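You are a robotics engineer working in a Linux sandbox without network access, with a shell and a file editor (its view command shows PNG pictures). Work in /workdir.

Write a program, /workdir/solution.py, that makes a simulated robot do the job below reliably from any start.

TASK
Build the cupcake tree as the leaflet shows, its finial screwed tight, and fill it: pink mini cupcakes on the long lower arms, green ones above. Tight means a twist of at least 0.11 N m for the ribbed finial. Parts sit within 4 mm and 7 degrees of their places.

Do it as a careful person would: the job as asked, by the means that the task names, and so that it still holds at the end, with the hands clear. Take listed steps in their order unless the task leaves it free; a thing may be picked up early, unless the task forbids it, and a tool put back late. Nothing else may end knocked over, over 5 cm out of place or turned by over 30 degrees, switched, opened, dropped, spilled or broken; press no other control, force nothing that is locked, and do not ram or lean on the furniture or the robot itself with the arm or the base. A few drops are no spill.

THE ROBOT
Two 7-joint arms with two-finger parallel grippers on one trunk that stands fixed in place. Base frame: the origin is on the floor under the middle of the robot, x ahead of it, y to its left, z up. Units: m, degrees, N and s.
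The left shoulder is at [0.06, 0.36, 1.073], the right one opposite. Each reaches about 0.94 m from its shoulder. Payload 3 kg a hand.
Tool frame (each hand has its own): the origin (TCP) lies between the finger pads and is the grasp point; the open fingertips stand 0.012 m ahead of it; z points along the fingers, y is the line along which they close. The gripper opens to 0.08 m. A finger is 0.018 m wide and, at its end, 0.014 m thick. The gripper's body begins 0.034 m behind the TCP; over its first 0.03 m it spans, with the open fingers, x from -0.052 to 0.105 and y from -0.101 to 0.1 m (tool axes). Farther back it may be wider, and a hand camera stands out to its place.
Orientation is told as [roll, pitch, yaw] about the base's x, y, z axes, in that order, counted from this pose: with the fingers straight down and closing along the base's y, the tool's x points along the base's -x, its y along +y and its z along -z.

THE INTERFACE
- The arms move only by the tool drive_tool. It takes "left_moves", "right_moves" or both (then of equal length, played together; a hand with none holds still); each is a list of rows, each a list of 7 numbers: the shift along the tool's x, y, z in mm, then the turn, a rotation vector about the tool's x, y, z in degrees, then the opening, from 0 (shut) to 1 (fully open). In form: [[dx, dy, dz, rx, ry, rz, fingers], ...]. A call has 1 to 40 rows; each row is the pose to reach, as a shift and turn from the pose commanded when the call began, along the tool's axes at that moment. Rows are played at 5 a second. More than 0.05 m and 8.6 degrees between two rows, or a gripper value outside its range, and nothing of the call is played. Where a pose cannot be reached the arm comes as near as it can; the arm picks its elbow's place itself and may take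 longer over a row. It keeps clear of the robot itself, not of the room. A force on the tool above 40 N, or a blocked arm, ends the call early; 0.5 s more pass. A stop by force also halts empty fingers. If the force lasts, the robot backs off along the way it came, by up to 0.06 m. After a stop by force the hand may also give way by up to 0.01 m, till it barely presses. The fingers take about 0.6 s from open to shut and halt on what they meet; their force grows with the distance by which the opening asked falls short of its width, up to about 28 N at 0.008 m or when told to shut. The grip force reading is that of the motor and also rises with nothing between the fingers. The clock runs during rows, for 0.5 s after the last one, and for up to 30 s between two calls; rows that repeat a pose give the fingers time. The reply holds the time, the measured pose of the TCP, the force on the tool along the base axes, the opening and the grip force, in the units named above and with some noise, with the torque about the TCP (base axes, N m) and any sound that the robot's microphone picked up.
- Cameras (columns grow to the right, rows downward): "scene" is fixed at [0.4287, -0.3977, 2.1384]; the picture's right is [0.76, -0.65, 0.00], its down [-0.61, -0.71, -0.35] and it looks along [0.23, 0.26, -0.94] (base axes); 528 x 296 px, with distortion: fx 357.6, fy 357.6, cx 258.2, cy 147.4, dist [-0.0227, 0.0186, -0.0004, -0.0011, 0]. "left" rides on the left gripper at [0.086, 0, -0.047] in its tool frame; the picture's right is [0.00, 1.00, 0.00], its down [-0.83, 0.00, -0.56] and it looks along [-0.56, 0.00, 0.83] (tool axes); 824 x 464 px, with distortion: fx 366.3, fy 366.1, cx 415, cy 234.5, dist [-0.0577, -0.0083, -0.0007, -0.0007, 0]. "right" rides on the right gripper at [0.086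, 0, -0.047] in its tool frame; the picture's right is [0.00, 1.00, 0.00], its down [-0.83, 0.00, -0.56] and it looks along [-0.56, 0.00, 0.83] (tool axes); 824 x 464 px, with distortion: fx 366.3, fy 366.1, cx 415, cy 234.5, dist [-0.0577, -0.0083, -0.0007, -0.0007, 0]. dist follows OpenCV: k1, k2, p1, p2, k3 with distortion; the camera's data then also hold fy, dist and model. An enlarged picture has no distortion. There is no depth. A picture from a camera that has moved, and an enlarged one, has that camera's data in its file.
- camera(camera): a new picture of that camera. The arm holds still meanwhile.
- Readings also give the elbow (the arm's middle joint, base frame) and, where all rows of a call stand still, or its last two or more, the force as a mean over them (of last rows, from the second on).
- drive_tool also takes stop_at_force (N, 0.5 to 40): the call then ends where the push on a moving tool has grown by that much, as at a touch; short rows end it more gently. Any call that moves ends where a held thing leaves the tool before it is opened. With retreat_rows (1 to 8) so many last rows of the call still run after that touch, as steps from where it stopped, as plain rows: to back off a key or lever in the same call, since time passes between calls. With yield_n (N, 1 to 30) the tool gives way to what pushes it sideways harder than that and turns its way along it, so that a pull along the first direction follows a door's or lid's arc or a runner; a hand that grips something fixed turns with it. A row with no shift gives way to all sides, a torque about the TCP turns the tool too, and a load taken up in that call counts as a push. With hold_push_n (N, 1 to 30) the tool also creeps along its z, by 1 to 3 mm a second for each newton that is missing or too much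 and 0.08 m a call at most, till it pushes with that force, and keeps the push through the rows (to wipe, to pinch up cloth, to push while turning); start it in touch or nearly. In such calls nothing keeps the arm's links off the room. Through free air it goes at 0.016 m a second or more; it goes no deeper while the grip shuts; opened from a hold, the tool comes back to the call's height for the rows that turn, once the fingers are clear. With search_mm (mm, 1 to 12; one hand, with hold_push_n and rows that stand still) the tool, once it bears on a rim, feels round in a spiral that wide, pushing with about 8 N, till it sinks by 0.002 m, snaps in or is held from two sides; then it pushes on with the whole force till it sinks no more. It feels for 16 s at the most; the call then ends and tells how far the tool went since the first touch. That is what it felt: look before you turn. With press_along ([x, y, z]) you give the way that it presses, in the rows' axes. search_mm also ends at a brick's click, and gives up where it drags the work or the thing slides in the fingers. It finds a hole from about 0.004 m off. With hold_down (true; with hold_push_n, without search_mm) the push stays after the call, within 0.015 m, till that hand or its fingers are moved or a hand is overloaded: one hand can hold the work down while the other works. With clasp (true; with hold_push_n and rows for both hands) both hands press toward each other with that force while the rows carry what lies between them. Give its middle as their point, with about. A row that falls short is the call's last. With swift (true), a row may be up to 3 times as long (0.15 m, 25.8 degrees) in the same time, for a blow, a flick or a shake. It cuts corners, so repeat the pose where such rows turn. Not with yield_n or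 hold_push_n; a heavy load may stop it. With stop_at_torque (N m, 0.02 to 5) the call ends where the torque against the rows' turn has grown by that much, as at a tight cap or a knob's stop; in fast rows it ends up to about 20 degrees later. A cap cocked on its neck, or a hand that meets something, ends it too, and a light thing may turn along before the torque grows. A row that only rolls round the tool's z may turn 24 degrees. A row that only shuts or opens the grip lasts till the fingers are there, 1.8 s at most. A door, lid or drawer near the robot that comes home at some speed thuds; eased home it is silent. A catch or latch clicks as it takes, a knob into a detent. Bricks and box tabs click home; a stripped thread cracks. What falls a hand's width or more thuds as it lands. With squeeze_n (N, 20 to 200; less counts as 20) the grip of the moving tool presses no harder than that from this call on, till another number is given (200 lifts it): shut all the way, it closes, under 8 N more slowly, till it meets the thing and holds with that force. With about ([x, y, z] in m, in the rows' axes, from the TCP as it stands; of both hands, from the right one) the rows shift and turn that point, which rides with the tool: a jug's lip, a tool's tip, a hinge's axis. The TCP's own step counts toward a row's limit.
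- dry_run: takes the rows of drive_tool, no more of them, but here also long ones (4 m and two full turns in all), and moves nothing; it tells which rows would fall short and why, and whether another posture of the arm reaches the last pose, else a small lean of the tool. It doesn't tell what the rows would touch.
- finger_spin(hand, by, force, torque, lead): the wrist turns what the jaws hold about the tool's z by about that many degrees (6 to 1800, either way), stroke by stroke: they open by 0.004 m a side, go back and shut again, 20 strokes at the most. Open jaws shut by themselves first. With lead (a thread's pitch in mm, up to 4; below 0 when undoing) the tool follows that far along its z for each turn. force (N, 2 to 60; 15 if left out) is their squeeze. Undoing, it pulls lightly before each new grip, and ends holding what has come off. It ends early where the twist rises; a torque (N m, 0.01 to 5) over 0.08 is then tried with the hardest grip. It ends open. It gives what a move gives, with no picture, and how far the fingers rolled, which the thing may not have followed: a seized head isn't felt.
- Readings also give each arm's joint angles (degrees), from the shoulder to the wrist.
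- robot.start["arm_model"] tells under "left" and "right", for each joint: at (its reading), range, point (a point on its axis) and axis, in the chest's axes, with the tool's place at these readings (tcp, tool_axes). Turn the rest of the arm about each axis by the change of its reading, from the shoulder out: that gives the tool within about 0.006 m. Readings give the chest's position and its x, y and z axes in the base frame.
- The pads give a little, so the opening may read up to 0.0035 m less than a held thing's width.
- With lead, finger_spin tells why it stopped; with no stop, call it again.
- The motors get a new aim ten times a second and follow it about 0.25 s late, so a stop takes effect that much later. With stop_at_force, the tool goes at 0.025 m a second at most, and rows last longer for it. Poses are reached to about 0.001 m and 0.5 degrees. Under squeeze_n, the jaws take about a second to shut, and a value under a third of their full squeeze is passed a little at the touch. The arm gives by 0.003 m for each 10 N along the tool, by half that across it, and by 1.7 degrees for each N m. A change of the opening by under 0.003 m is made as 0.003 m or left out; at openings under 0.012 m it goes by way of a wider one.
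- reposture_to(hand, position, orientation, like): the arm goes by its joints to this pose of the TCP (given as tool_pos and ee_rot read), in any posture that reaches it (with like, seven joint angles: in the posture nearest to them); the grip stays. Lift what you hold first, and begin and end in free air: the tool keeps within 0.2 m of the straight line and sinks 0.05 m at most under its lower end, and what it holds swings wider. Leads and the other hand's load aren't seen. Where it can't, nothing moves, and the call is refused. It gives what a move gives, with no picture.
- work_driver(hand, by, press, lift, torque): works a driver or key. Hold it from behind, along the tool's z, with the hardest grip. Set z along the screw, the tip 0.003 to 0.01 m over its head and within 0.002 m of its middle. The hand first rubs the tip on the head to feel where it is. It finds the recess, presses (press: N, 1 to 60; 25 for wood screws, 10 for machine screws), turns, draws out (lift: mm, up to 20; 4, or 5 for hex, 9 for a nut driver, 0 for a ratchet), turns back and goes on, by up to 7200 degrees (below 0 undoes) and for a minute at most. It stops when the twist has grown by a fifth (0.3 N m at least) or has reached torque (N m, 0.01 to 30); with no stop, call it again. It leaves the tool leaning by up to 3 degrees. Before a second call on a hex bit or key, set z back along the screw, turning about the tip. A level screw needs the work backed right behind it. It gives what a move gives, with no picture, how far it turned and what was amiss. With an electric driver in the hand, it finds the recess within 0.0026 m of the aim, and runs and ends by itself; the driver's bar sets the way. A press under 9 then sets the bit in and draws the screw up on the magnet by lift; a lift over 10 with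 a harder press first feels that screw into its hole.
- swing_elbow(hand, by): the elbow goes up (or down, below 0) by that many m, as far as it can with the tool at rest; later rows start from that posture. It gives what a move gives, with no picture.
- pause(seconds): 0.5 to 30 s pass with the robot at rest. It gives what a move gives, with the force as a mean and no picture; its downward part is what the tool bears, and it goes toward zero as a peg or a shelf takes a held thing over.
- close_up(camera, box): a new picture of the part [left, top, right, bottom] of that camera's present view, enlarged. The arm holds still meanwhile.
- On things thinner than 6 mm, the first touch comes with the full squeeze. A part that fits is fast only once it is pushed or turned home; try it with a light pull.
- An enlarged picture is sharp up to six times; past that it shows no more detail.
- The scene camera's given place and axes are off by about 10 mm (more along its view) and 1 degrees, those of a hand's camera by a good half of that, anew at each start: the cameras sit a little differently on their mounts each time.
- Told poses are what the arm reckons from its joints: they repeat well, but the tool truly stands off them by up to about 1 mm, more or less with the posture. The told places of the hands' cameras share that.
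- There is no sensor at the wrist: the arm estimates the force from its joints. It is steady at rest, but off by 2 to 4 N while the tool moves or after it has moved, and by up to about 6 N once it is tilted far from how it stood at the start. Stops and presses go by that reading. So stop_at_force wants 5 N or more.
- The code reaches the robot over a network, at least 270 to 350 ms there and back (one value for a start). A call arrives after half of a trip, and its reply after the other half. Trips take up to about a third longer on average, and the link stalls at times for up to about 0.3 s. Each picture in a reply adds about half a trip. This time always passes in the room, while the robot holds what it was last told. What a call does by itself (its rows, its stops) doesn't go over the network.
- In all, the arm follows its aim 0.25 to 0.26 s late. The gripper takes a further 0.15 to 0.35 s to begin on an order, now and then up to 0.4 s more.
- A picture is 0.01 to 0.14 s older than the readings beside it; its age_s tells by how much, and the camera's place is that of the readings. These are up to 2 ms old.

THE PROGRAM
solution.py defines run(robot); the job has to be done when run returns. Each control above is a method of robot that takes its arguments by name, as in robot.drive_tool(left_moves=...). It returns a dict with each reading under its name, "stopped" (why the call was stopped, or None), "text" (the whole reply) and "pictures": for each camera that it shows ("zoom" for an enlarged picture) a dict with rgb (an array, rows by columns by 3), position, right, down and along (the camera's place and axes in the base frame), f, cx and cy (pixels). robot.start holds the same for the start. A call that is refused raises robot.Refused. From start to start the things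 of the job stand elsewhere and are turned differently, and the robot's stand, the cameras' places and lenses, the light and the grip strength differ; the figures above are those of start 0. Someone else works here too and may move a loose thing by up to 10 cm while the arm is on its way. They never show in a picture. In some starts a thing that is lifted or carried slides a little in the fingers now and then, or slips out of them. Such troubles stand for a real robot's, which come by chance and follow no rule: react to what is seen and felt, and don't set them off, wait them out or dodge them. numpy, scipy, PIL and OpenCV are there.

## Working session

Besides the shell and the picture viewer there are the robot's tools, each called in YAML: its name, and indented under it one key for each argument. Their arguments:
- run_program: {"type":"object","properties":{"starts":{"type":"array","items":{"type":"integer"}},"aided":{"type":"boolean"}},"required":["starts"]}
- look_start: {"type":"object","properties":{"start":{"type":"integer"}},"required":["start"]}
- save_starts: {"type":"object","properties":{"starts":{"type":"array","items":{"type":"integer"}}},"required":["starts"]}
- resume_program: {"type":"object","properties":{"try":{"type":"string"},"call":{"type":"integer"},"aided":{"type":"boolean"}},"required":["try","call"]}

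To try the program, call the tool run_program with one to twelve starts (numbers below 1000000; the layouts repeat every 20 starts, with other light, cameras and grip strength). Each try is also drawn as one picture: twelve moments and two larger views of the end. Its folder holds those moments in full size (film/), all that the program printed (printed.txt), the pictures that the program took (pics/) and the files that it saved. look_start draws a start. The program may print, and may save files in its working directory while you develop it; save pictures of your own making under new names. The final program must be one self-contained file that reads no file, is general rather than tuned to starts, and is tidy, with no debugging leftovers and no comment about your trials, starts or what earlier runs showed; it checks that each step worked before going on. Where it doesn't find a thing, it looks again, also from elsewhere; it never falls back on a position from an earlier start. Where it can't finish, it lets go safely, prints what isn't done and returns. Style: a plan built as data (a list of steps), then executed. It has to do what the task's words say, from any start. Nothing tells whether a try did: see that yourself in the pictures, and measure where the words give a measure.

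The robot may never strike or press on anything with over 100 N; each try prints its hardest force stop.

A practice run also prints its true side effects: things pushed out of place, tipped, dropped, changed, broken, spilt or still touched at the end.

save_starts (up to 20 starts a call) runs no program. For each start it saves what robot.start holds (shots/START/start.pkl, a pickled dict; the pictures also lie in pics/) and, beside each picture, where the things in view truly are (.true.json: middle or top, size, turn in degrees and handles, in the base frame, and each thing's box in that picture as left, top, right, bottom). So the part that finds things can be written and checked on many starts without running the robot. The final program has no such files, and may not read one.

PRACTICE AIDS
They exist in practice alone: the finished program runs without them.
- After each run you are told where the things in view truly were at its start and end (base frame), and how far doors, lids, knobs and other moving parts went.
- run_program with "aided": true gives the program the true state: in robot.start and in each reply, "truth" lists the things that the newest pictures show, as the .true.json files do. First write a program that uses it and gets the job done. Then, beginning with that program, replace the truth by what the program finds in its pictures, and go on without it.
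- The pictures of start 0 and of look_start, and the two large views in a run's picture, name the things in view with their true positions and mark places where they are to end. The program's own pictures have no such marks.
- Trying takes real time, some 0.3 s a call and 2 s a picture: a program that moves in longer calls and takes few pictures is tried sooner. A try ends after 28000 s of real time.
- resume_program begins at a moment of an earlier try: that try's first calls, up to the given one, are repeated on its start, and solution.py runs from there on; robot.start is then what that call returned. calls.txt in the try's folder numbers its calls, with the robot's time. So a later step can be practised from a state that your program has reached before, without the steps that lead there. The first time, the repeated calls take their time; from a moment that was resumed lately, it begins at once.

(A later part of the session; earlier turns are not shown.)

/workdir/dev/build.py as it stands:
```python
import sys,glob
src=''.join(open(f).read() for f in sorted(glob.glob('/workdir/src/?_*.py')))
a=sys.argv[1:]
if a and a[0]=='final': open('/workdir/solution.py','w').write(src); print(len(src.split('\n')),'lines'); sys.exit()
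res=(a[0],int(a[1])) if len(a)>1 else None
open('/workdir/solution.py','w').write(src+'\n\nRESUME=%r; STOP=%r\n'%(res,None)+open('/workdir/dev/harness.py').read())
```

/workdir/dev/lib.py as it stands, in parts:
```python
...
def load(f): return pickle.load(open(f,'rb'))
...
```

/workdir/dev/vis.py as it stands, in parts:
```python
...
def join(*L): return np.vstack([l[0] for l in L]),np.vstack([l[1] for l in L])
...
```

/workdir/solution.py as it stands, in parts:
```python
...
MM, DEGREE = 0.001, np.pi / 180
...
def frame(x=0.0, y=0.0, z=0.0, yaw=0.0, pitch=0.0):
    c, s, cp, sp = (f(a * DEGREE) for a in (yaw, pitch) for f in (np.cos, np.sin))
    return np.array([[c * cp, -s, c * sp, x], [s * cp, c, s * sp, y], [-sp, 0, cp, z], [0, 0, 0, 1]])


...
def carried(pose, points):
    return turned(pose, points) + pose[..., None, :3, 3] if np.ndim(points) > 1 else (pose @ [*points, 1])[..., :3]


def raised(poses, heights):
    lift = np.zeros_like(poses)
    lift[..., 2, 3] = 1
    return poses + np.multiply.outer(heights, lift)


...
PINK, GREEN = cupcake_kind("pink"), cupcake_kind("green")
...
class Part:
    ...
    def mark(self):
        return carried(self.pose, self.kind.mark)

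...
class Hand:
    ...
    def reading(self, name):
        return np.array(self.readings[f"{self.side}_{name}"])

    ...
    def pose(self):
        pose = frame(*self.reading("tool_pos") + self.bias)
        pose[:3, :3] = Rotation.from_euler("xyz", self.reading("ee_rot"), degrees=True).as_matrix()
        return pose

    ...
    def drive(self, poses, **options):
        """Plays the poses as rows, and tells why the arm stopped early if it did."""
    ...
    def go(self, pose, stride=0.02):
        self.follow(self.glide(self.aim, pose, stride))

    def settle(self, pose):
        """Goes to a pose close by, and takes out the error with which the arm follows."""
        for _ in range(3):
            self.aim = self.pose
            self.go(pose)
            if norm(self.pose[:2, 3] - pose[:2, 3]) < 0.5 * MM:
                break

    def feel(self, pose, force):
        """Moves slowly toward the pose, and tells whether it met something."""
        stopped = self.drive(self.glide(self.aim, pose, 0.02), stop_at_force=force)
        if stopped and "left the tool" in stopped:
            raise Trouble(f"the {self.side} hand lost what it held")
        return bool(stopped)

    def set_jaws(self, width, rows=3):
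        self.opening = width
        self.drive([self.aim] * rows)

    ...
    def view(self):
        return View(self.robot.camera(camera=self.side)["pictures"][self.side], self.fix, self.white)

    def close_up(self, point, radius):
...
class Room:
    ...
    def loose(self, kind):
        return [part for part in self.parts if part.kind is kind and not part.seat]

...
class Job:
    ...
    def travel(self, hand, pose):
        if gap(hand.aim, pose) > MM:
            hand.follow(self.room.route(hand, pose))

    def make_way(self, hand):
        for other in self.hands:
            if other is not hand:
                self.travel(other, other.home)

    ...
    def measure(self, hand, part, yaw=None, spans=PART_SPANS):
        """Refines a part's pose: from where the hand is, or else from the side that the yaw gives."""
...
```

run_program:
  starts: [23,24,25,26,27,28]

```text
start 23: the program ran to its end; ended at 935 s after 402 calls; force stops 0; side effects: none; picture: runs/027_start23/film.png
truly, at the start (base frame, m): cupcake tree foot middle [0.795, -0.05, 0.77], turned -60.0 degrees; six-sided post middle [0.855, -0.21, 0.858], turned -90.0 degrees; arm hub middle [0.655, -0.19, 0.79], turned -90.0 degrees; long cup arm middle [0.71, 0.322, 0.778], turned 0.0 degrees; pink mini cupcake middle [0.655, -0.272, 0.774], turned -90.0 degrees; long cup arm middle [0.71, 0.214, 0.778], turned 0.0 degrees; pink mini cupcake middle [0.655, -0.347, 0.774], turned -90.0 degrees; long cup arm middle [0.71, 0.106, 0.778], turned 0.0 degrees; pink mini cupcake middle [0.655, -0.422, 0.774], turned -90.0 degrees; arm hub middle [0.743, -0.19, 0.79], turned -90.0 degrees; short cup arm middle [0.69, 0.268, 0.778], turned 0.0 degrees; green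 mini cupcake middle [0.73, -0.272, 0.774], turned -90.0 degrees; short cup arm middle [0.69, 0.16, 0.778], turned 0.0 degrees; green mini cupcake middle [0.73, -0.347, 0.774], turned -90.0 degrees; short cup arm middle [0.69, 0.052, 0.778], turned 0.0 degrees; green mini cupcake middle [0.73, -0.422, 0.774], turned -90.0 degrees
truly, at the end (base frame, m): cupcake tree foot middle [0.752, -0.061, 0.77], turned -44.0 degrees; six-sided post middle [0.752, -0.061, 0.866], turned -45.0 degrees; arm hub middle [0.752, -0.061, 0.836], turned -45.0 degrees; long cup arm middle [0.772, 0.012, 0.873], turned 75.0 degrees; pink mini cupcake middle [0.83, -0.14, 0.91], turned -85.0 degrees; long cup arm middle [0.678, -0.08, 0.873], turned -165.0 degrees; pink mini cupcake middle [0.644, -0.09, 0.911], turned -66.0 degrees; long cup arm middle [0.805, -0.115, 0.873], turned -45.0 degrees; pink mini cupcake middle [0.781, 0.046, 0.911], turned -158.0 degrees; arm hub middle [0.752, -0.061, 0.916], turned -105.0 degrees; short cup arm middle [0.712, -0.021, 0.954], turned 135.0 degrees; green mini cupcake middle [0.7, -0.009, 0.991], turned -69.0 degrees; short cup arm middle [0.737, -0.115, 0.954], turned -105.0 degrees; green mini cupcake middle [0.733, -0.13, 0.991], turned -73.0 degrees; short cup arm middle [0.806, -0.046, 0.954], turned 15.0 degrees; green mini cupcake middle [0.822, -0.041, 0.991], turned -65.0 degrees
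The tree is built and filled.

start 24: the program ran to its end; ended at 939 s after 415 calls; force stops 0; side effects: none; picture: runs/027_start24/film.png
truly, at the start (base frame, m): cupcake tree foot middle [0.795, -0.05, 0.77], turned -60.0 degrees; six-sided post middle [0.855, -0.21, 0.858], turned -90.0 degrees; arm hub middle [0.655, -0.19, 0.79], turned -90.0 degrees; long cup arm middle [0.71, 0.322, 0.778], turned 0.0 degrees; pink mini cupcake middle [0.655, -0.272, 0.774], turned -90.0 degrees; long cup arm middle [0.71, 0.214, 0.778], turned 0.0 degrees; pink mini cupcake middle [0.655, -0.347, 0.774], turned -90.0 degrees; long cup arm middle [0.71, 0.106, 0.778], turned 0.0 degrees; pink mini cupcake middle [0.655, -0.422, 0.774], turned -90.0 degrees; arm hub middle [0.743, -0.19, 0.79], turned -90.0 degrees; short cup arm middle [0.69, 0.268, 0.778], turned 0.0 degrees; green mini cupcake middle [0.73, -0.272, 0.774], turned -90.0 degrees; short cup arm middle [0.69, 0.16, 0.778], turned 0.0 degrees; green mini cupcake middle [0.73, -0.347, 0.774], turned -90.0 degrees; short cup arm middle [0.69, 0.052, 0.778], turned 0.0 degrees; green mini cupcake middle [0.73, -0.422, 0.774], turned -90.0 degrees
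truly, at the end (base frame, m): cupcake tree foot middle [0.75, -0.061, 0.77], turned -41.0 degrees; six-sided post middle [0.75, -0.061, 0.866], turned -101.0 degrees; arm hub middle [0.75, -0.061, 0.836], turned -41.0 degrees; long cup arm middle [0.765, 0.013, 0.873], turned 79.0 degrees; pink mini cupcake middle [0.835, -0.134, 0.91], turned -83.0 degrees; long cup arm middle [0.678, -0.086, 0.873], turned -161.0 degrees; pink mini cupcake middle [0.644, -0.097, 0.911], turned -69.0 degrees; long cup arm middle [0.807, -0.111, 0.873], turned -41.0 degrees; pink mini cupcake middle [0.772, 0.048, 0.911], turned -154.0 degrees; arm hub middle [0.75, -0.061, 0.916], turned -101.0 degrees; short cup arm middle [0.708, -0.024, 0.954], turned 139.0 degrees; green mini cupcake middle [0.696, -0.012, 0.991], turned -74.0 degrees; short cup arm middle [0.74, -0.116, 0.954], turned -101.0 degrees; green mini cupcake middle [0.737, -0.131, 0.991], turned -71.0 degrees; short cup arm middle [0.803, -0.043, 0.954], turned 19.0 degrees; green mini cupcake middle [0.819, -0.037, 0.991], turned -60.0 degrees
The tree is built and filled.

start 25: the program ran to its end; ended at 1070 s after 471 calls; force stops 0; side effects: none; picture: runs/027_start25/film.png
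truly, at the start (base frame, m): cupcake tree foot middle [0.795, -0.05, 0.77], turned -60.0 degrees; six-sided post middle [0.855, -0.21, 0.858], turned -90.0 degrees; arm hub middle [0.655, -0.19, 0.79], turned -90.0 degrees; long cup arm middle [0.71, 0.322, 0.778], turned 0.0 degrees; pink mini cupcake middle [0.655, -0.272, 0.774], turned -90.0 degrees; long cup arm middle [0.71, 0.214, 0.778], turned 0.0 degrees; pink mini cupcake middle [0.655, -0.347, 0.774], turned -90.0 degrees; long cup arm middle [0.71, 0.106, 0.778], turned 0.0 degrees; pink mini cupcake middle [0.655, -0.422, 0.774], turned -90.0 degrees; arm hub middle [0.743, -0.19, 0.79], turned -90.0 degrees; short cup arm middle [0.69, 0.268, 0.778], turned 0.0 degrees; green mini cupcake middle [0.73, -0.272, 0.774], turned -90.0 degrees; short cup arm middle [0.69, 0.16, 0.778], turned 0.0 degrees; green mini cupcake middle [0.73, -0.347, 0.774], turned -90.0 degrees; short cup arm middle [0.69, 0.052, 0.778], turned 0.0 degrees; green mini cupcake middle [0.73, -0.422, 0.774], turned -90.0 degrees
truly, at the end (base frame, m): cupcake tree foot middle [0.75, -0.062, 0.77], turned -44.0 degrees; six-sided post middle [0.75, -0.062, 0.866], turned -48.0 degrees; arm hub middle [0.75, -0.062, 0.836], turned -47.0 degrees; long cup arm middle [0.676, -0.078, 0.873], turned -167.0 degrees; pink mini cupcake middle [0.826, -0.143, 0.91], turned -86.0 degrees; long cup arm middle [0.773, 0.011, 0.873], turned 73.0 degrees; pink mini cupcake middle [0.642, -0.086, 0.911], turned -68.0 degrees; long cup arm middle [0.802, -0.118, 0.873], turned -47.0 degrees; pink mini cupcake middle [0.784, 0.046, 0.911], turned -163.0 degrees; arm hub middle [0.75, -0.062, 0.916], turned -108.0 degrees; short cup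 arm middle [0.713, -0.02, 0.954], turned 132.0 degrees; green mini cupcake middle [0.82, -0.047, 0.995], turned -67.0 degrees; short cup arm middle [0.733, -0.115, 0.954], turned -108.0 degrees; green mini cupcake middle [0.729, -0.13, 0.991], turned -75.0 degrees; short cup arm middle [0.805, -0.05, 0.954], turned 12.0 degrees; green mini cupcake middle [0.702, -0.007, 0.991], turned -52.0 degrees
Setback: the green cupcake has slid too far in the right hand
Setback: the green cupcake does not sit in the right hand as it should
The tree is built and filled.

start 26: the program ran to its end; ended at 925 s after 401 calls; force stops 0; side effects: none; picture: runs/027_start26/film.png
truly, at the start (base frame, m): cupcake tree foot middle [0.795, -0.05, 0.77], turned -60.0 degrees; six-sided post middle [0.855, -0.21, 0.858], turned -90.0 degrees; arm hub middle [0.655, -0.19, 0.79], turned -90.0 degrees; long cup arm middle [0.71, 0.322, 0.778], turned 0.0 degrees; pink mini cupcake middle [0.655, -0.272, 0.774], turned -90.0 degrees; long cup arm middle [0.71, 0.214, 0.778], turned 0.0 degrees; pink mini cupcake middle [0.655, -0.347, 0.774], turned -90.0 degrees; long cup arm middle [0.71, 0.106, 0.778], turned 0.0 degrees; pink mini cupcake middle [0.655, -0.422, 0.774], turned -90.0 degrees; arm hub middle [0.743, -0.19, 0.79], turned -90.0 degrees; short cup arm middle [0.69, 0.268, 0.778], turned 0.0 degrees; green mini cupcake middle [0.73, -0.272, 0.774], turned -90.0 degrees; short cup arm middle [0.69, 0.16, 0.778], turned 0.0 degrees; green mini cupcake middle [0.73, -0.347, 0.774], turned -90.0 degrees; short cup arm middle [0.69, 0.052, 0.778], turned 0.0 degrees; green mini cupcake middle [0.73, -0.422, 0.774], turned -90.0 degrees
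truly, at the end (base frame, m): cupcake tree foot middle [0.751, -0.05, 0.77], turned -44.0 degrees; six-sided post middle [0.751, -0.049, 0.866], turned -46.0 degrees; arm hub middle [0.751, -0.049, 0.836], turned -47.0 degrees; long cup arm middle [0.773, 0.024, 0.873], turned 73.0 degrees; pink mini cupcake middle [0.828, -0.13, 0.91], turned -85.0 degrees; long cup arm middle [0.677, -0.067, 0.873], turned -167.0 degrees; pink mini cupcake middle [0.782, 0.058, 0.911], turned -169.0 degrees; long cup arm middle [0.803, -0.104, 0.873], turned -47.0 degrees; pink mini cupcake middle [0.643, -0.075, 0.911], turned -59.0 degrees; arm hub middle [0.751, -0.049, 0.916], turned -106.0 degrees; short cup arm middle [0.712, -0.009, 0.954], turned 134.0 degrees; green mini cupcake middle [0.82, -0.032, 0.992], turned -70.0 degrees; short cup arm middle [0.735, -0.103, 0.954], turned -106.0 degrees; green mini cupcake middle [0.701, 0.003, 0.991], turned -62.0 degrees; short cup arm middle [0.805, -0.036, 0.954], turned 14.0 degrees; green mini cupcake middle [0.731, -0.117, 0.991], turned -65.0 degrees
The tree is built and filled.

start 27: the program ran to its end; ended at 978 s after 426 calls; force stops 0; side effects: none; picture: runs/027_start27/film.png
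truly, at the start (base frame, m): cupcake tree foot middle [0.795, -0.05, 0.77], turned -60.0 degrees; six-sided post middle [0.855, -0.21, 0.858], turned -90.0 degrees; arm hub middle [0.655, -0.19, 0.79], turned -90.0 degrees; long cup arm middle [0.71, 0.322, 0.778], turned 0.0 degrees; pink mini cupcake middle [0.655, -0.272, 0.774], turned -90.0 degrees; long cup arm middle [0.71, 0.214, 0.778], turned 0.0 degrees; pink mini cupcake middle [0.655, -0.347, 0.774], turned -90.0 degrees; long cup arm middle [0.71, 0.106, 0.778], turned 0.0 degrees; pink mini cupcake middle [0.655, -0.422, 0.774], turned -90.0 degrees; arm hub middle [0.743, -0.19, 0.79], turned -90.0 degrees; short cup arm middle [0.69, 0.268, 0.778], turned 0.0 degrees; green mini cupcake middle [0.73, -0.272, 0.774], turned -90.0 degrees; short cup arm middle [0.69, 0.16, 0.778], turned 0.0 degrees; green mini cupcake middle [0.73, -0.347, 0.774], turned -90.0 degrees; short cup arm middle [0.69, 0.052, 0.778], turned 0.0 degrees; green mini cupcake middle [0.73, -0.422, 0.774], turned -90.0 degrees
truly, at the end (base frame, m): cupcake tree foot middle [0.751, -0.05, 0.77], turned -44.0 degrees; six-sided post middle [0.751, -0.049, 0.866], turned -46.0 degrees; arm hub middle [0.751, -0.05, 0.836], turned -46.0 degrees; long cup arm middle [0.772, 0.023, 0.873], turned 74.0 degrees; pink mini cupcake middle [0.829, -0.13, 0.91], turned -81.0 degrees; long cup arm middle [0.678, -0.069, 0.873], turned -166.0 degrees; pink mini cupcake middle [0.643, -0.077, 0.911], turned -64.0 degrees; long cup arm middle [0.804, -0.104, 0.873], turned -46.0 degrees; pink mini cupcake middle [0.781, 0.058, 0.911], turned -159.0 degrees; arm hub middle [0.751, -0.05, 0.916], turned -106.0 degrees; short cup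 arm middle [0.712, -0.01, 0.954], turned 134.0 degrees; green mini cupcake middle [0.732, -0.119, 0.991], turned -77.0 degrees; short cup arm middle [0.736, -0.103, 0.954], turned -106.0 degrees; green mini cupcake middle [0.701, 0.003, 0.991], turned -62.0 degrees; short cup arm middle [0.805, -0.036, 0.954], turned 14.0 degrees; green mini cupcake middle [0.82, -0.032, 0.992], turned -62.0 degrees
Setback: the right hand did not get hold of the finial
The tree is built and filled.

start 28: the program ran to its end; ended at 987 s after 445 calls; force stops 0; side effects: none; picture: runs/027_start28/film.png
truly, at the start (base frame, m): cupcake tree foot middle [0.795, -0.05, 0.77], turned -60.0 degrees; six-sided post middle [0.855, -0.21, 0.858], turned -90.0 degrees; arm hub middle [0.655, -0.19, 0.79], turned -90.0 degrees; long cup arm middle [0.71, 0.322, 0.778], turned 0.0 degrees; pink mini cupcake middle [0.655, -0.272, 0.774], turned -90.0 degrees; long cup arm middle [0.71, 0.214, 0.778], turned 0.0 degrees; pink mini cupcake middle [0.655, -0.347, 0.774], turned -90.0 degrees; long cup arm middle [0.71, 0.106, 0.778], turned 0.0 degrees; pink mini cupcake middle [0.655, -0.422, 0.774], turned -90.0 degrees; arm hub middle [0.743, -0.19, 0.79], turned -90.0 degrees; short cup arm middle [0.69, 0.268, 0.778], turned 0.0 degrees; green mini cupcake middle [0.73, -0.272, 0.774], turned -90.0 degrees; short cup arm middle [0.69, 0.16, 0.778], turned 0.0 degrees; green mini cupcake middle [0.73, -0.347, 0.774], turned -90.0 degrees; short cup arm middle [0.69, 0.052, 0.778], turned 0.0 degrees; green mini cupcake middle [0.73, -0.422, 0.774], turned -90.0 degrees
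truly, at the end (base frame, m): cupcake tree foot middle [0.752, -0.061, 0.77], turned -41.0 degrees; six-sided post middle [0.752, -0.061, 0.866], turned -103.0 degrees; arm hub middle [0.752, -0.061, 0.836], turned -43.0 degrees; long cup arm middle [0.769, 0.013, 0.873], turned 77.0 degrees; pink mini cupcake middle [0.834, -0.136, 0.91], turned -86.0 degrees; long cup arm middle [0.679, -0.083, 0.873], turned -163.0 degrees; pink mini cupcake middle [0.624, -0.327, 0.772], turned 129.0 degrees; long cup arm middle [0.807, -0.113, 0.873], turned -43.0 degrees; pink mini cupcake middle [0.778, 0.048, 0.911], turned -160.0 degrees; arm hub middle [0.752, -0.061, 0.916], turned -103.0 degrees; short cup arm middle [0.711, -0.023, 0.954], turned 137.0 degrees; green mini cupcake middle [0.73, -0.272, 0.774], turned -90.0 degrees; short cup arm middle [0.74, -0.116, 0.954], turned -103.0 degrees; green mini cupcake middle [0.73, -0.347, 0.774], turned -90.0 degrees; short cup arm middle [0.805, -0.044, 0.954], turned 17.0 degrees; green mini cupcake middle [0.73, -0.422, 0.774], turned -90.0 degrees
Setback: the pink cupcake does not sit in the right hand as it should
Setback: the right hand did not get where it should: stopped in row 5 (right hand): the held thing left the tool; the commanded pose is now the measured one
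Setback: the pink cupcake does not sit in the right hand as it should
Setback: the pink cupcake does not sit in the right hand as it should
Setback: a pink cupcake is not where it should be
Not done: pink cupcakes, green cupcakes
```

```bash
cd /workdir; cp solution.py old/solution_027.py; ls runs/027_start25/pics/*.png | tail -62 | xargs -n1 basename | tr '\n' ' '; echo; ls runs/027_start28/pics/*.png | tail -60 | xargs -n1 basename | tr '\n' ' '; cat dev/grid.py
```

```text
341_right.png 347_zoom.png 350_zoom.png 351_zoom.png 353_left.png 354_zoom.png 360_left.png 361_zoom.png 363_zoom.png 371_zoom.png 374_zoom.png 376_right.png 377_zoom.png 383_right.png 384_right.png 386_right.png 392_zoom.png 395_zoom.png 398_right.png 399_zoom.png 407_right.png 408_right.png 410_right.png 411_right.png 413_zoom.png 421_right.png 423_left.png 425_left.png 427_right.png 429_left.png 431_right.png 433_left.png 435_right.png 438_zoom.png 440_zoom.png 442_zoom.png 444_zoom.png 446_zoom.png 448_zoom.png 451_right.png 452_zoom.png 458_right.png 459_right.png 461_right.png 468_zoom.png 470_zoom.png 471_zoom.png 473_right.png 474_zoom.png 480_right.png 482_right.png 483_right.png 485_right.png 491_right.png 493_left.png 496_zoom.png 498_right.png 499_zoom.png 506_right.png 507_right.png 510_right.png 518_zoom.png 
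320_zoom.png 322_right.png 323_zoom.png 329_right.png 330_zoom.png 332_zoom.png 339_zoom.png 342_zoom.png 344_left.png 345_zoom.png 353_left.png 354_zoom.png 356_zoom.png 362_zoom.png 365_zoom.png 367_right.png 368_zoom.png 376_right.png 377_zoom.png 379_zoom.png 380_right.png 382_zoom.png 389_right.png 395_right.png 397_left.png 400_zoom.png 402_right.png 403_zoom.png 404_zoom.png 410_right.png 412_zoom.png 419_right.png 421_left.png 424_zoom.png 426_right.png 427_zoom.png 428_zoom.png 435_right.png 436_zoom.png 437_right.png 439_zoom.png 446_right.png 448_left.png 451_zoom.png 453_right.png 454_zoom.png 455_zoom.png 463_right.png 464_zoom.png 465_right.png 467_zoom.png 473_right.png 475_left.png 478_left.png 480_right.png 483_zoom.png 485_right.png 486_zoom.png 488_zoom.png 490_zoom.png import sys,cv2,numpy as np
# grid.py out cols scale files...
out,cols,sc=sys.argv[1],int(sys.argv[2]),float(sys.argv[3]); ims=[]
for f in sys.argv[4:]:
    im=cv2.imread(f); im=cv2.resize(cv2.rotate(im,cv2.ROTATE_180),(int(824*sc),int(464*sc)),interpolation=cv2.INTER_AREA)
    cv2.putText(im,'/'.join(f.split('/')[-2:])[:-4],(3,13),0,0.42,(0,0,255),1); ims.append(im)
while len(ims)%cols: ims.append(ims[0]*0)
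cv2.imwrite(f'/workdir/pics/{out}.png',np.vstack([np.hstack(ims[i:i+cols]) for i in range(0,len(ims),cols)]))
```

View /workdir/runs/027_start25/film.png

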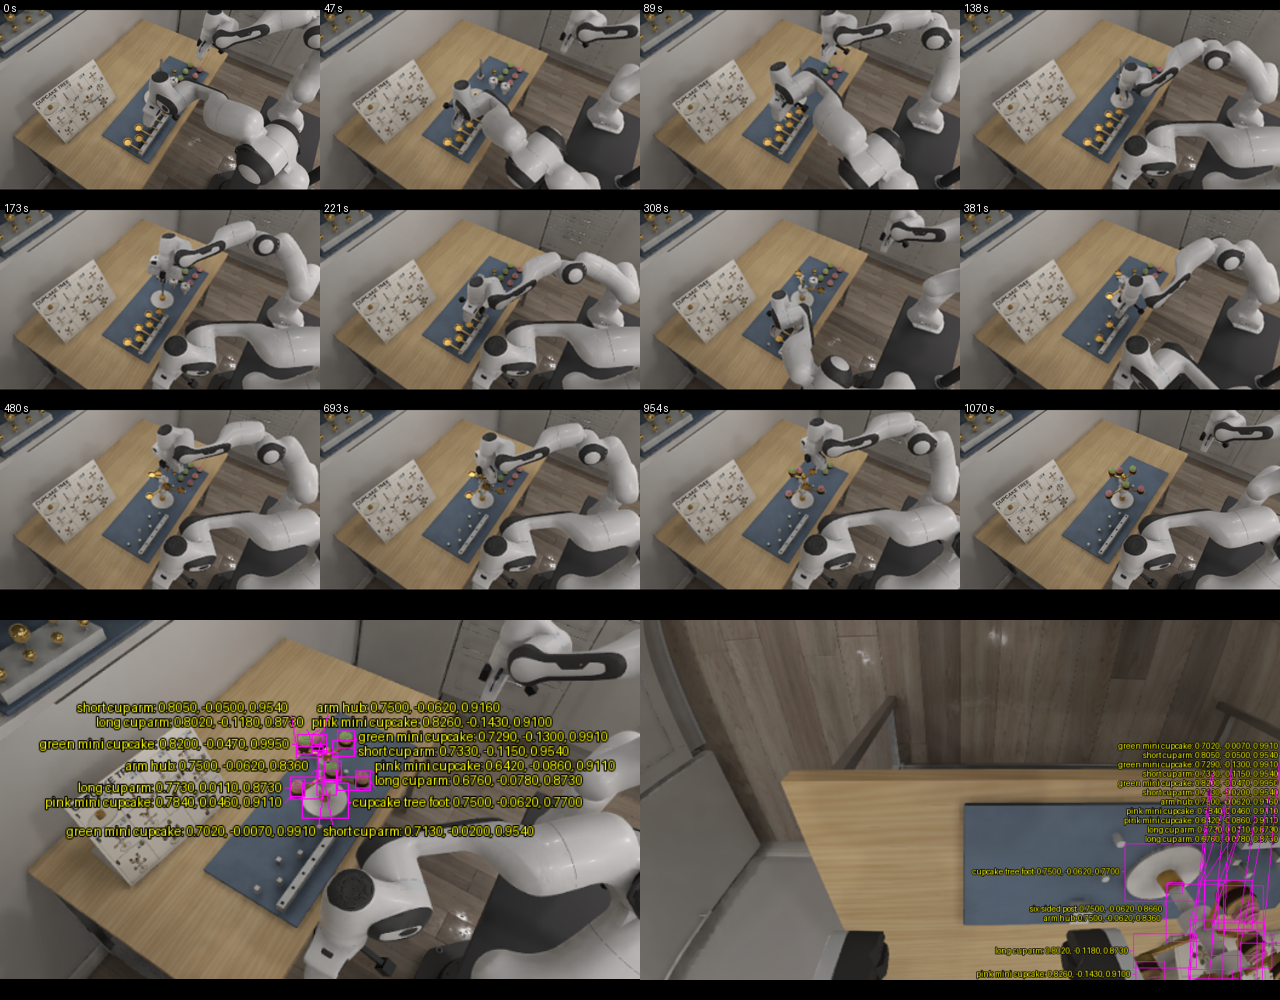

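```bash
cd /workdir; P=runs/027_start25/pics; python3 dev/grid.py g1 4 0.5 $P/{376_right,377_zoom,383_right,384_right,386_right,392_zoom,399_zoom,407_right,408_right,410_right,411_right,413_zoom,421_right,423_left,438_zoom,440_zoom,452_zoom,458_right,459_right,461_right,468_zoom,470_zoom,471_zoom,518_zoom}.png; P=runs/027_start28/pics; python3 dev/grid.py g2 4 0.5 $P/{368_zoom,376_right,377_zoom,379_zoom,380_right,382_zoom,389_right,395_right,403_zoom,404_zoom,410_right,412_zoom,419_right,427_zoom,428_zoom,435_right,436_zoom,439_zoom,454_zoom,463_right,464_zoom,467_zoom,473_right,486_zoom}.png
```

```text
(no output)
```

View /workdir/pics/g1.png

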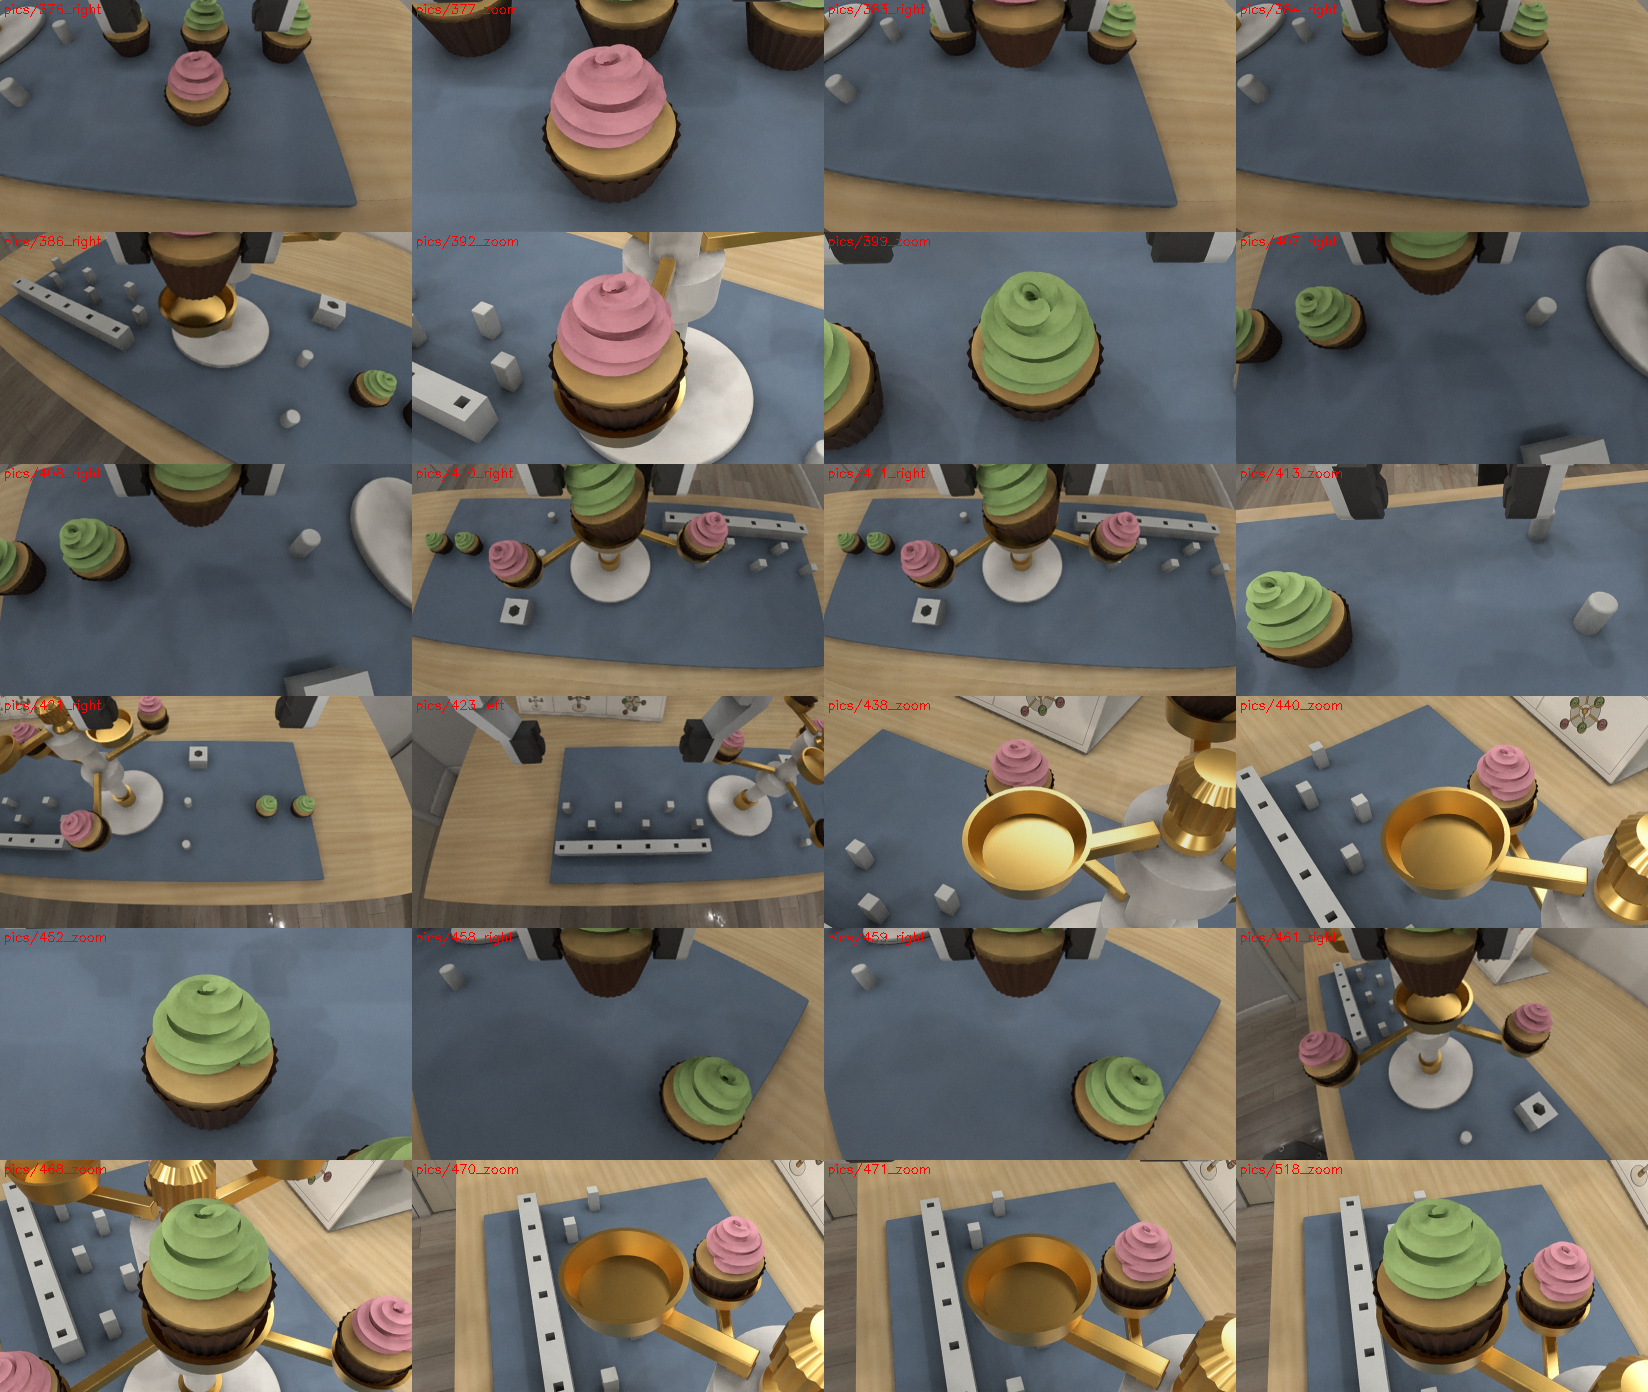

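View /workdir/pics/g2.png

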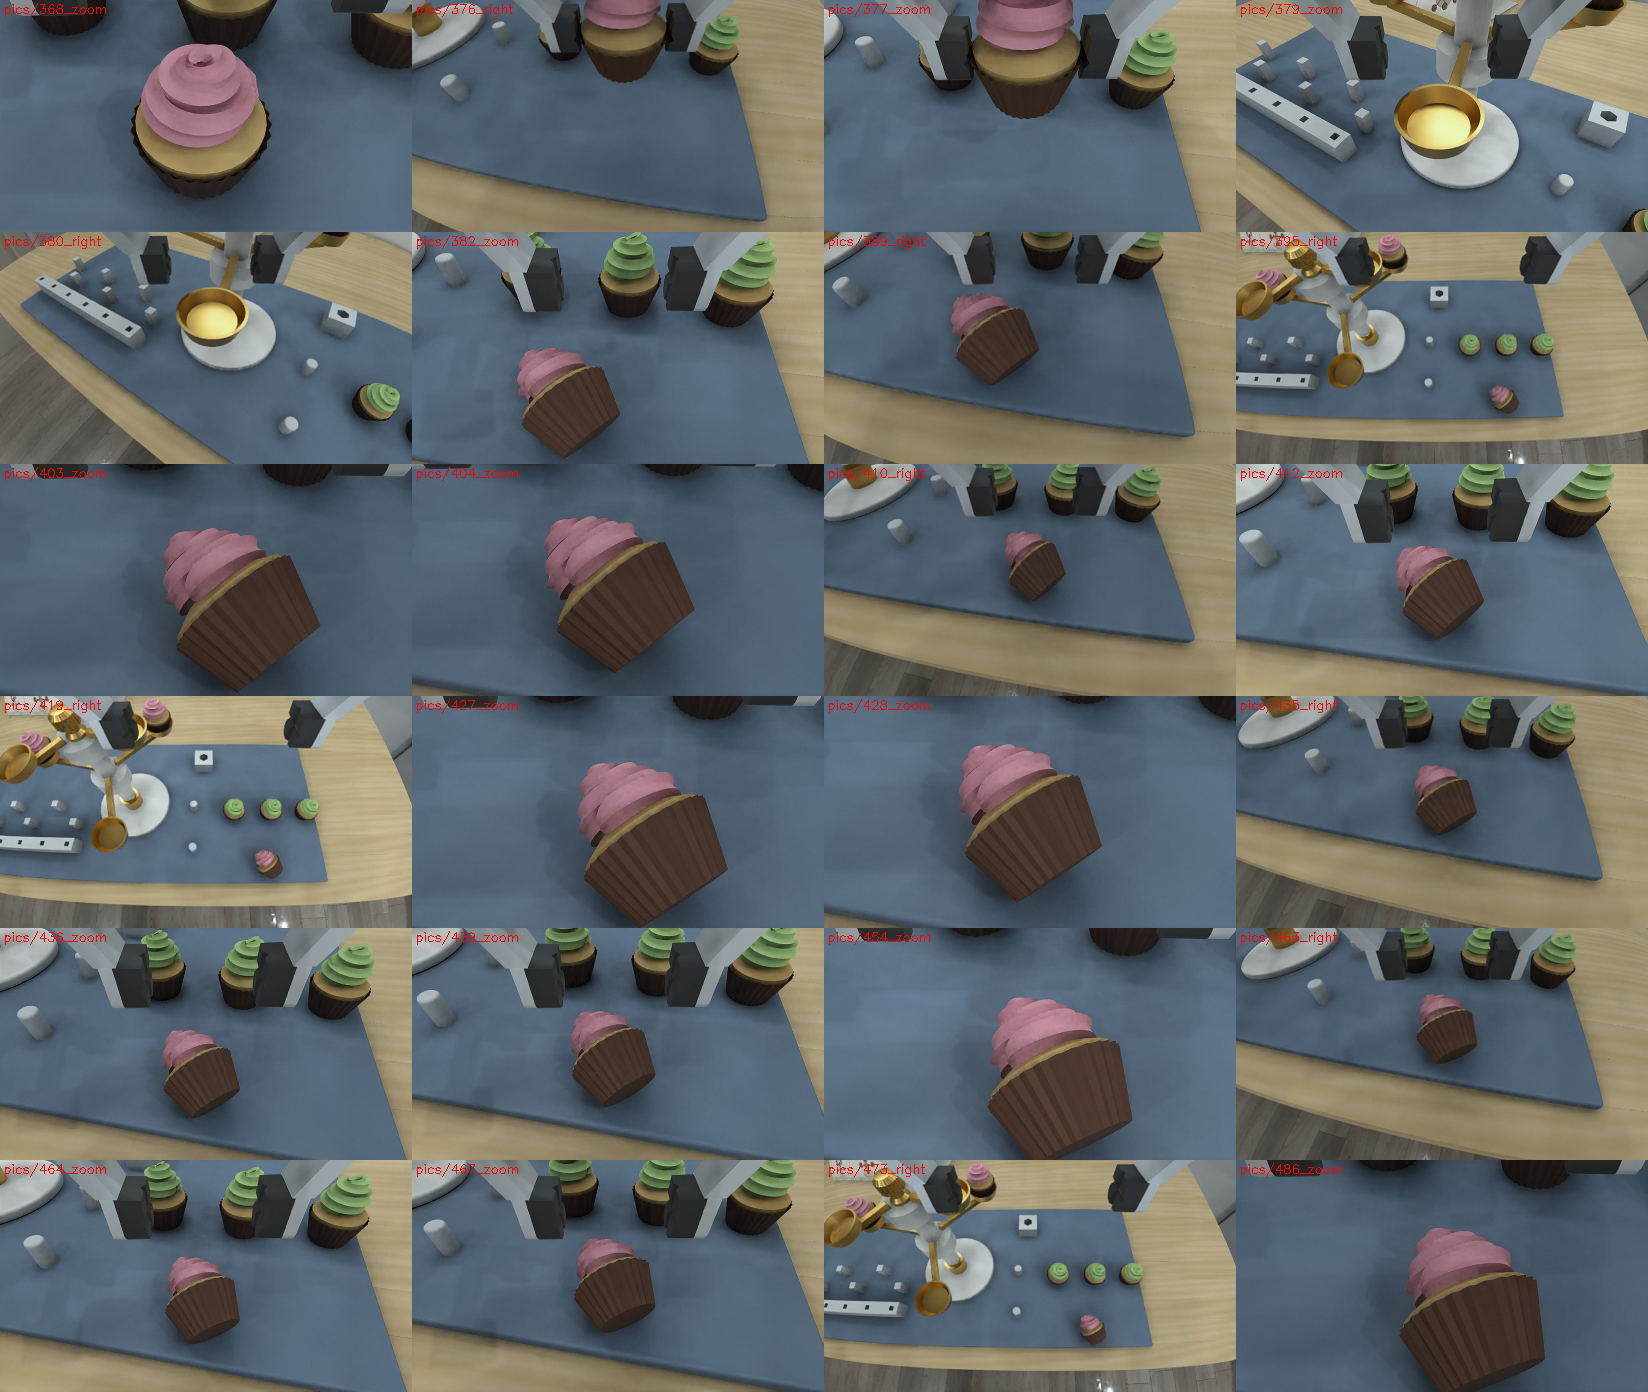

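```bash
cd /workdir/dev; python3 - <<'E'
from lib import *
for f in sorted(glob.glob('../runs/025_start17/*_pink.pkl'))[:6:2]:
    d=load(f); print(f,[t for t in d['truth'] if 'pink' in t['name']][:1])
E
cat > exp2.py <<'E'

def _run(robot):
    job=Job(robot); L,R=job.hands
    for h in job.hands: h.source=None
    cakes=job.room.loose(GREEN)+job.room.loose(PINK)
    def true(part): return min((t for t in robot.truth if 'cupcake' in t['name'] and 'mini' in t['name']),key=lambda t:norm(t['centre']-part.mark))
    def onto(h,part,yaw,lean=0):
        h.opening=.056; job.make_way(h); g=inv(part.pose)@frame(*carried(part.pose,(0,0,.0245)),yaw,lean)
        job.travel(h,part.pose@raised(g,.055)); job.measure(h,part); h.settle(part.pose@raised(g,.04)); h.feel(part.pose@g,6)
    def step(h,w,rows=1):
        h.set_jaws(w*MM,rows)
        return '%.1f:%.1f(%.1f)%s'%(w,h.width*1e3,h.reading('gripper_force'),'S' if h.readings['stopped'] else '')
    def rel(h,part):
        h.view(); t=true(part); return '%s t%s'%((carried(inv(h.pose),np.array(t['centre']))*1e3).round(0),t['tilt'])
    part=cakes[3]
    for w1 in (44.8,45.3,45.8,46.2,46.5,46.8):
        onto(R,part,0); out=[step(R,w1)]; out.append(step(R,R.width*1e3-2.3)); R.opening=R.width+.5*MM
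        low=R.aim; R.go(raised(low,.006),.012); a=R.aim; out.append(rel(R,part))
        for k in range(2):
            R.drive([frame(0,y,0)@a for y in (-.035,-.07,-.07,-.035,0,0)*2]); out.append(rel(R,part))
        R.drive([raised(a,z) for z in (.035,.035,0,0)*2]); out.append(rel(R,part))
        R.readings=robot.pause(seconds=10); out.append(rel(R,part)); out.append('w %.1f f %.1f'%(R.width*1e3,R.reading('gripper_force')))
        print('X',' | '.join(out),flush=True)
        R.feel(raised(low,.001),6); step(R,56); R.go(raised(R.aim,.055)); R.view(); t=true(part); part.pose[:2,3]=t['centre'][:2]
        if t['tilt']>10: break
    for part,ws in zip(cakes[:3],[(41,38,35),(41,38,35,32,29),(0,)]):
        onto(R,part,0 if part.mark[1]<-.4 else 45)
        for w in ws:
            o=step(R,w); R.readings=robot.pause(seconds=2); R.view(); print('X',part.mark.round(3),o,'pause %.1f(%.1f)'%(R.width*1e3,R.reading('gripper_force')),true(part),[l for l in R.readings['text'].split('\n') if not l.startswith(('left','right','chest','time_s','truth'))])
        step(R,56,3); R.go(raised(R.aim,.055)); R.close_up(part.mark,.04); print('X after',true(part))
E
cd ..; python3 dev/build.py 024_start17 342; cat dev/exp2.py >> solution.py
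```

```text
../runs/025_start17/348_pink.pkl [{'name': 'pink mini cupcake', 'centre': [0.828, -0.131, 0.91], 'size': [0.045, 0.044, 0.049], 'yaw': -82.0, 'tilt': 1, 'foot_top_z': [0.885, 0.936]}]
../runs/025_start17/367_pink.pkl [{'name': 'pink mini cupcake', 'centre': [0.828, -0.131, 0.91], 'size': [0.045, 0.044, 0.049], 'yaw': -82.0, 'tilt': 1, 'foot_top_z': [0.885, 0.936]}]
../runs/025_start17/378_pink.pkl [{'name': 'pink mini cupcake', 'centre': [0.828, -0.131, 0.91], 'size': [0.045, 0.044, 0.049], 'yaw': -82.0, 'tilt': 1, 'foot_top_z': [0.885, 0.936]}]
```

resume_program:
  try: "024_start17"
  call: 342
  aided: true

```text
start 17: the program ran to its end; ended at 1142 s after 175 calls; force stops 0; side effects: green mini cupcake broken; green mini cupcake broken; picture: runs/028_start17/film.png
truly, at the start (base frame, m): cupcake tree foot middle [0.795, -0.05, 0.77], turned -60.0 degrees; six-sided post middle [0.855, -0.21, 0.858], turned -90.0 degrees; arm hub middle [0.655, -0.19, 0.79], turned -90.0 degrees; long cup arm middle [0.71, 0.322, 0.778], turned 0.0 degrees; pink mini cupcake middle [0.655, -0.272, 0.774], turned -90.0 degrees; long cup arm middle [0.71, 0.214, 0.778], turned 0.0 degrees; pink mini cupcake middle [0.655, -0.347, 0.774], turned -90.0 degrees; long cup arm middle [0.71, 0.106, 0.778], turned 0.0 degrees; pink mini cupcake middle [0.655, -0.422, 0.774], turned -90.0 degrees; arm hub middle [0.743, -0.19, 0.79], turned -90.0 degrees; short cup arm middle [0.69, 0.268, 0.778], turned 0.0 degrees; green mini cupcake middle [0.73, -0.272, 0.774], turned -90.0 degrees; short cup arm middle [0.69, 0.16, 0.778], turned 0.0 degrees; green mini cupcake middle [0.73, -0.347, 0.774], turned -90.0 degrees; short cup arm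 middle [0.69, 0.052, 0.778], turned 0.0 degrees; green mini cupcake middle [0.73, -0.422, 0.774], turned -90.0 degrees
truly, at the end (base frame, m): cupcake tree foot middle [0.751, -0.05, 0.77], turned -45.0 degrees; six-sided post middle [0.751, -0.05, 0.866], turned -106.0 degrees; arm hub middle [0.751, -0.05, 0.836], turned -47.0 degrees; long cup arm middle [0.677, -0.068, 0.873], turned -167.0 degrees; pink mini cupcake middle [0.828, -0.131, 0.91], turned -82.0 degrees; long cup arm middle [0.772, 0.023, 0.873], turned 73.0 degrees; pink mini cupcake middle [0.655, -0.348, 0.774], turned -90.0 degrees; long cup arm middle [0.803, -0.105, 0.873], turned -47.0 degrees; pink mini cupcake middle [0.642, -0.077, 0.911], turned -64.0 degrees; arm hub middle [0.751, -0.05, 0.916], turned -106.0 degrees; short cup arm middle [0.712, -0.01, 0.954], turned 134.0 degrees; green mini cupcake middle [0.731, -0.273, 0.774], turned -89.0 degrees; short cup arm middle [0.735, -0.104, 0.954], turned -106.0 degrees; green mini cupcake middle [0.73, -0.347, 0.774], turned -90.0 degrees; short cup arm middle [0.805, -0.037, 0.954], turned 14.0 degrees; green mini cupcake middle [0.73, -0.422, 0.774], turned -90.0 degrees
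calls 517 time 1141.1 cpu 13 wall 561
```

```bash
cd /workdir; grep "^X\|Error\|Trace" runs/028_start17/log.txt | sed "s/'name': 'green mini cupcake', //; s/'foot_top_z'/ftz/; s/stops so far[^']*//" | cut -c1-260
```

```text
X 44.8:45.3(0.0) | 43.0:42.6(0.8)S | [ 2. -0. -0.] t0 | [ 2. -2.  0.] t0 | [ 2. -1. -1.] t0 | [ 1. -0. -0.] t0 | [ 1. -0. -0.] t0 | w 42.6 f 0.9
X 45.3:45.5(0.0) | 43.2:42.8(1.1) | [ 1. -0. -0.] t0 | [ 1. -1. -0.] t0 | [ 1. -0. -0.] t0 | [ 1. -1.  0.] t0 | [ 1. -1.  0.] t0 | w 42.8 f 0.8
X 45.8:45.8(0.0) | 43.5:43.0(0.2) | [ 1. -1.  0.] t0 | [ 0. -1.  1.] t0 | [ 0. -0.  0.] t0 | [ 0. -0.  1.] t0 | [ 0. -0.  0.] t0 | w 43.0 f 0.3
X 46.2:46.0(0.0) | 43.7:43.0(0.2) | [ 1. -0. -0.] t0 | [ 1. -1. -0.] t0 | [ 0. -1. -0.] t0 | [ 1. -1. -0.] t0 | [ 1. -1. -0.] t0 | w 43.0 f 0.8
X 46.5:46.0(0.0) | 43.7:43.2(0.5) | [ 1. -0.  0.] t0 | [ 2. -1. -0.] t0 | [ 1. -1. -1.] t0 | [ 2. -1.  0.] t0 | [ 2. -1.  0.] t0 | w 43.2 f 0.8
X 46.8:47.1(0.1) | 44.8:44.4(0.7) | [ 1. -1. -0.] t0 | [ 1. -1.  0.] t0 | [ 1. -0. -0.] t0 | [ 1. -0.  0.] t0 | [ 1. -0.  0.] t0 | w 44.4 f 0.1
X [ 0.73 -0.42  0.78] 41.0:34.3(9.7)S pause 41.2(0.3) {'centre': [0.73, -0.422, 0.774], 'size': [0.045, 0.044, 0.049], 'yaw': -90.0, 'tilt': 0, ftz: [0.75, 0.799]} []
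X [ 0.73 -0.42  0.78] 38.0:36.8(2.6)S pause 36.8(2.6) {'centre': [0.73, -0.422, 0.774], 'size': [0.045, 0.044, 0.049], 'yaw': -90.0, 'tilt': 0, ftz: [0.75, 0.799]} []
X [ 0.73 -0.42  0.78] 35.0:35.2(4.1)S pause 35.2(5.0) {'centre': [0.73, -0.422, 0.774], 'size': [0.045, 0.044, 0.049], 'yaw': -90.0, 'tilt': 0, ftz: [0.75, 0.799]} []
X after {'centre': [0.73, -0.422, 0.774], 'size': [0.045, 0.044, 0.049], 'yaw': -90.0, 'tilt': 0, ftz: [0.75, 0.799]}
X [ 0.73 -0.35  0.77] 41.0:39.6(2.2)S pause 39.6(2.1) {'centre': [0.73, -0.347, 0.775], 'size': [0.045, 0.044, 0.049], 'yaw': -90.0, 'tilt': 0, ftz: [0.75, 0.799]} []
X [ 0.73 -0.35  0.77] 38.0:36.1(5.5)S pause 38.2(1.1) {'centre': [0.73, -0.347, 0.774], 'size': [0.045, 0.044, 0.049], 'yaw': -90.0, 'tilt': 0, ftz: [0.75, 0.799]} []
X [ 0.73 -0.35  0.77] 35.0:29.4(14.4)S pause 35.4(1.3) {'centre': [0.73, -0.347, 0.774], 'size': [0.045, 0.044, 0.049], 'yaw': -90.0, 'tilt': 0, ftz: [0.75, 0.799]} []
X [ 0.73 -0.35  0.77] 32.0:26.9(16.4)S pause 32.2(2.2) {'centre': [0.73, -0.347, 0.774], 'size': [0.045, 0.044, 0.049], 'yaw': -90.0, 'tilt': 0, ftz: [0.75, 0.799]} []
X [ 0.73 -0.35  0.77] 29.0:24.8(18.6)S pause 29.4(2.0) {'centre': [0.73, -0.347, 0.774], 'size': [0.045, 0.044, 0.049], 'yaw': -90.0, 'tilt': 0, ftz: [0.75, 0.799]} []
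X after {'centre': [0.73, -0.347, 0.774], 'size': [0.045, 0.044, 0.049], 'yaw': -90.0, 'tilt': 0, ftz: [0.75, 0.799]}
X [ 0.73 -0.27  0.77] 0.0:26.5(24.5) pause 15.0(34.1) {'centre': [0.73, -0.273, 0.775], 'size': [0.045, 0.044, 0.049], 'yaw': -89.0, 'tilt': 0, ftz: [0.75, 0.799]} []
X after {'centre': [0.731, -0.273, 0.774], 'size': [0.045, 0.044, 0.049], 'yaw': -89.0, 'tilt': 0, ftz: [0.75, 0.799]}
```

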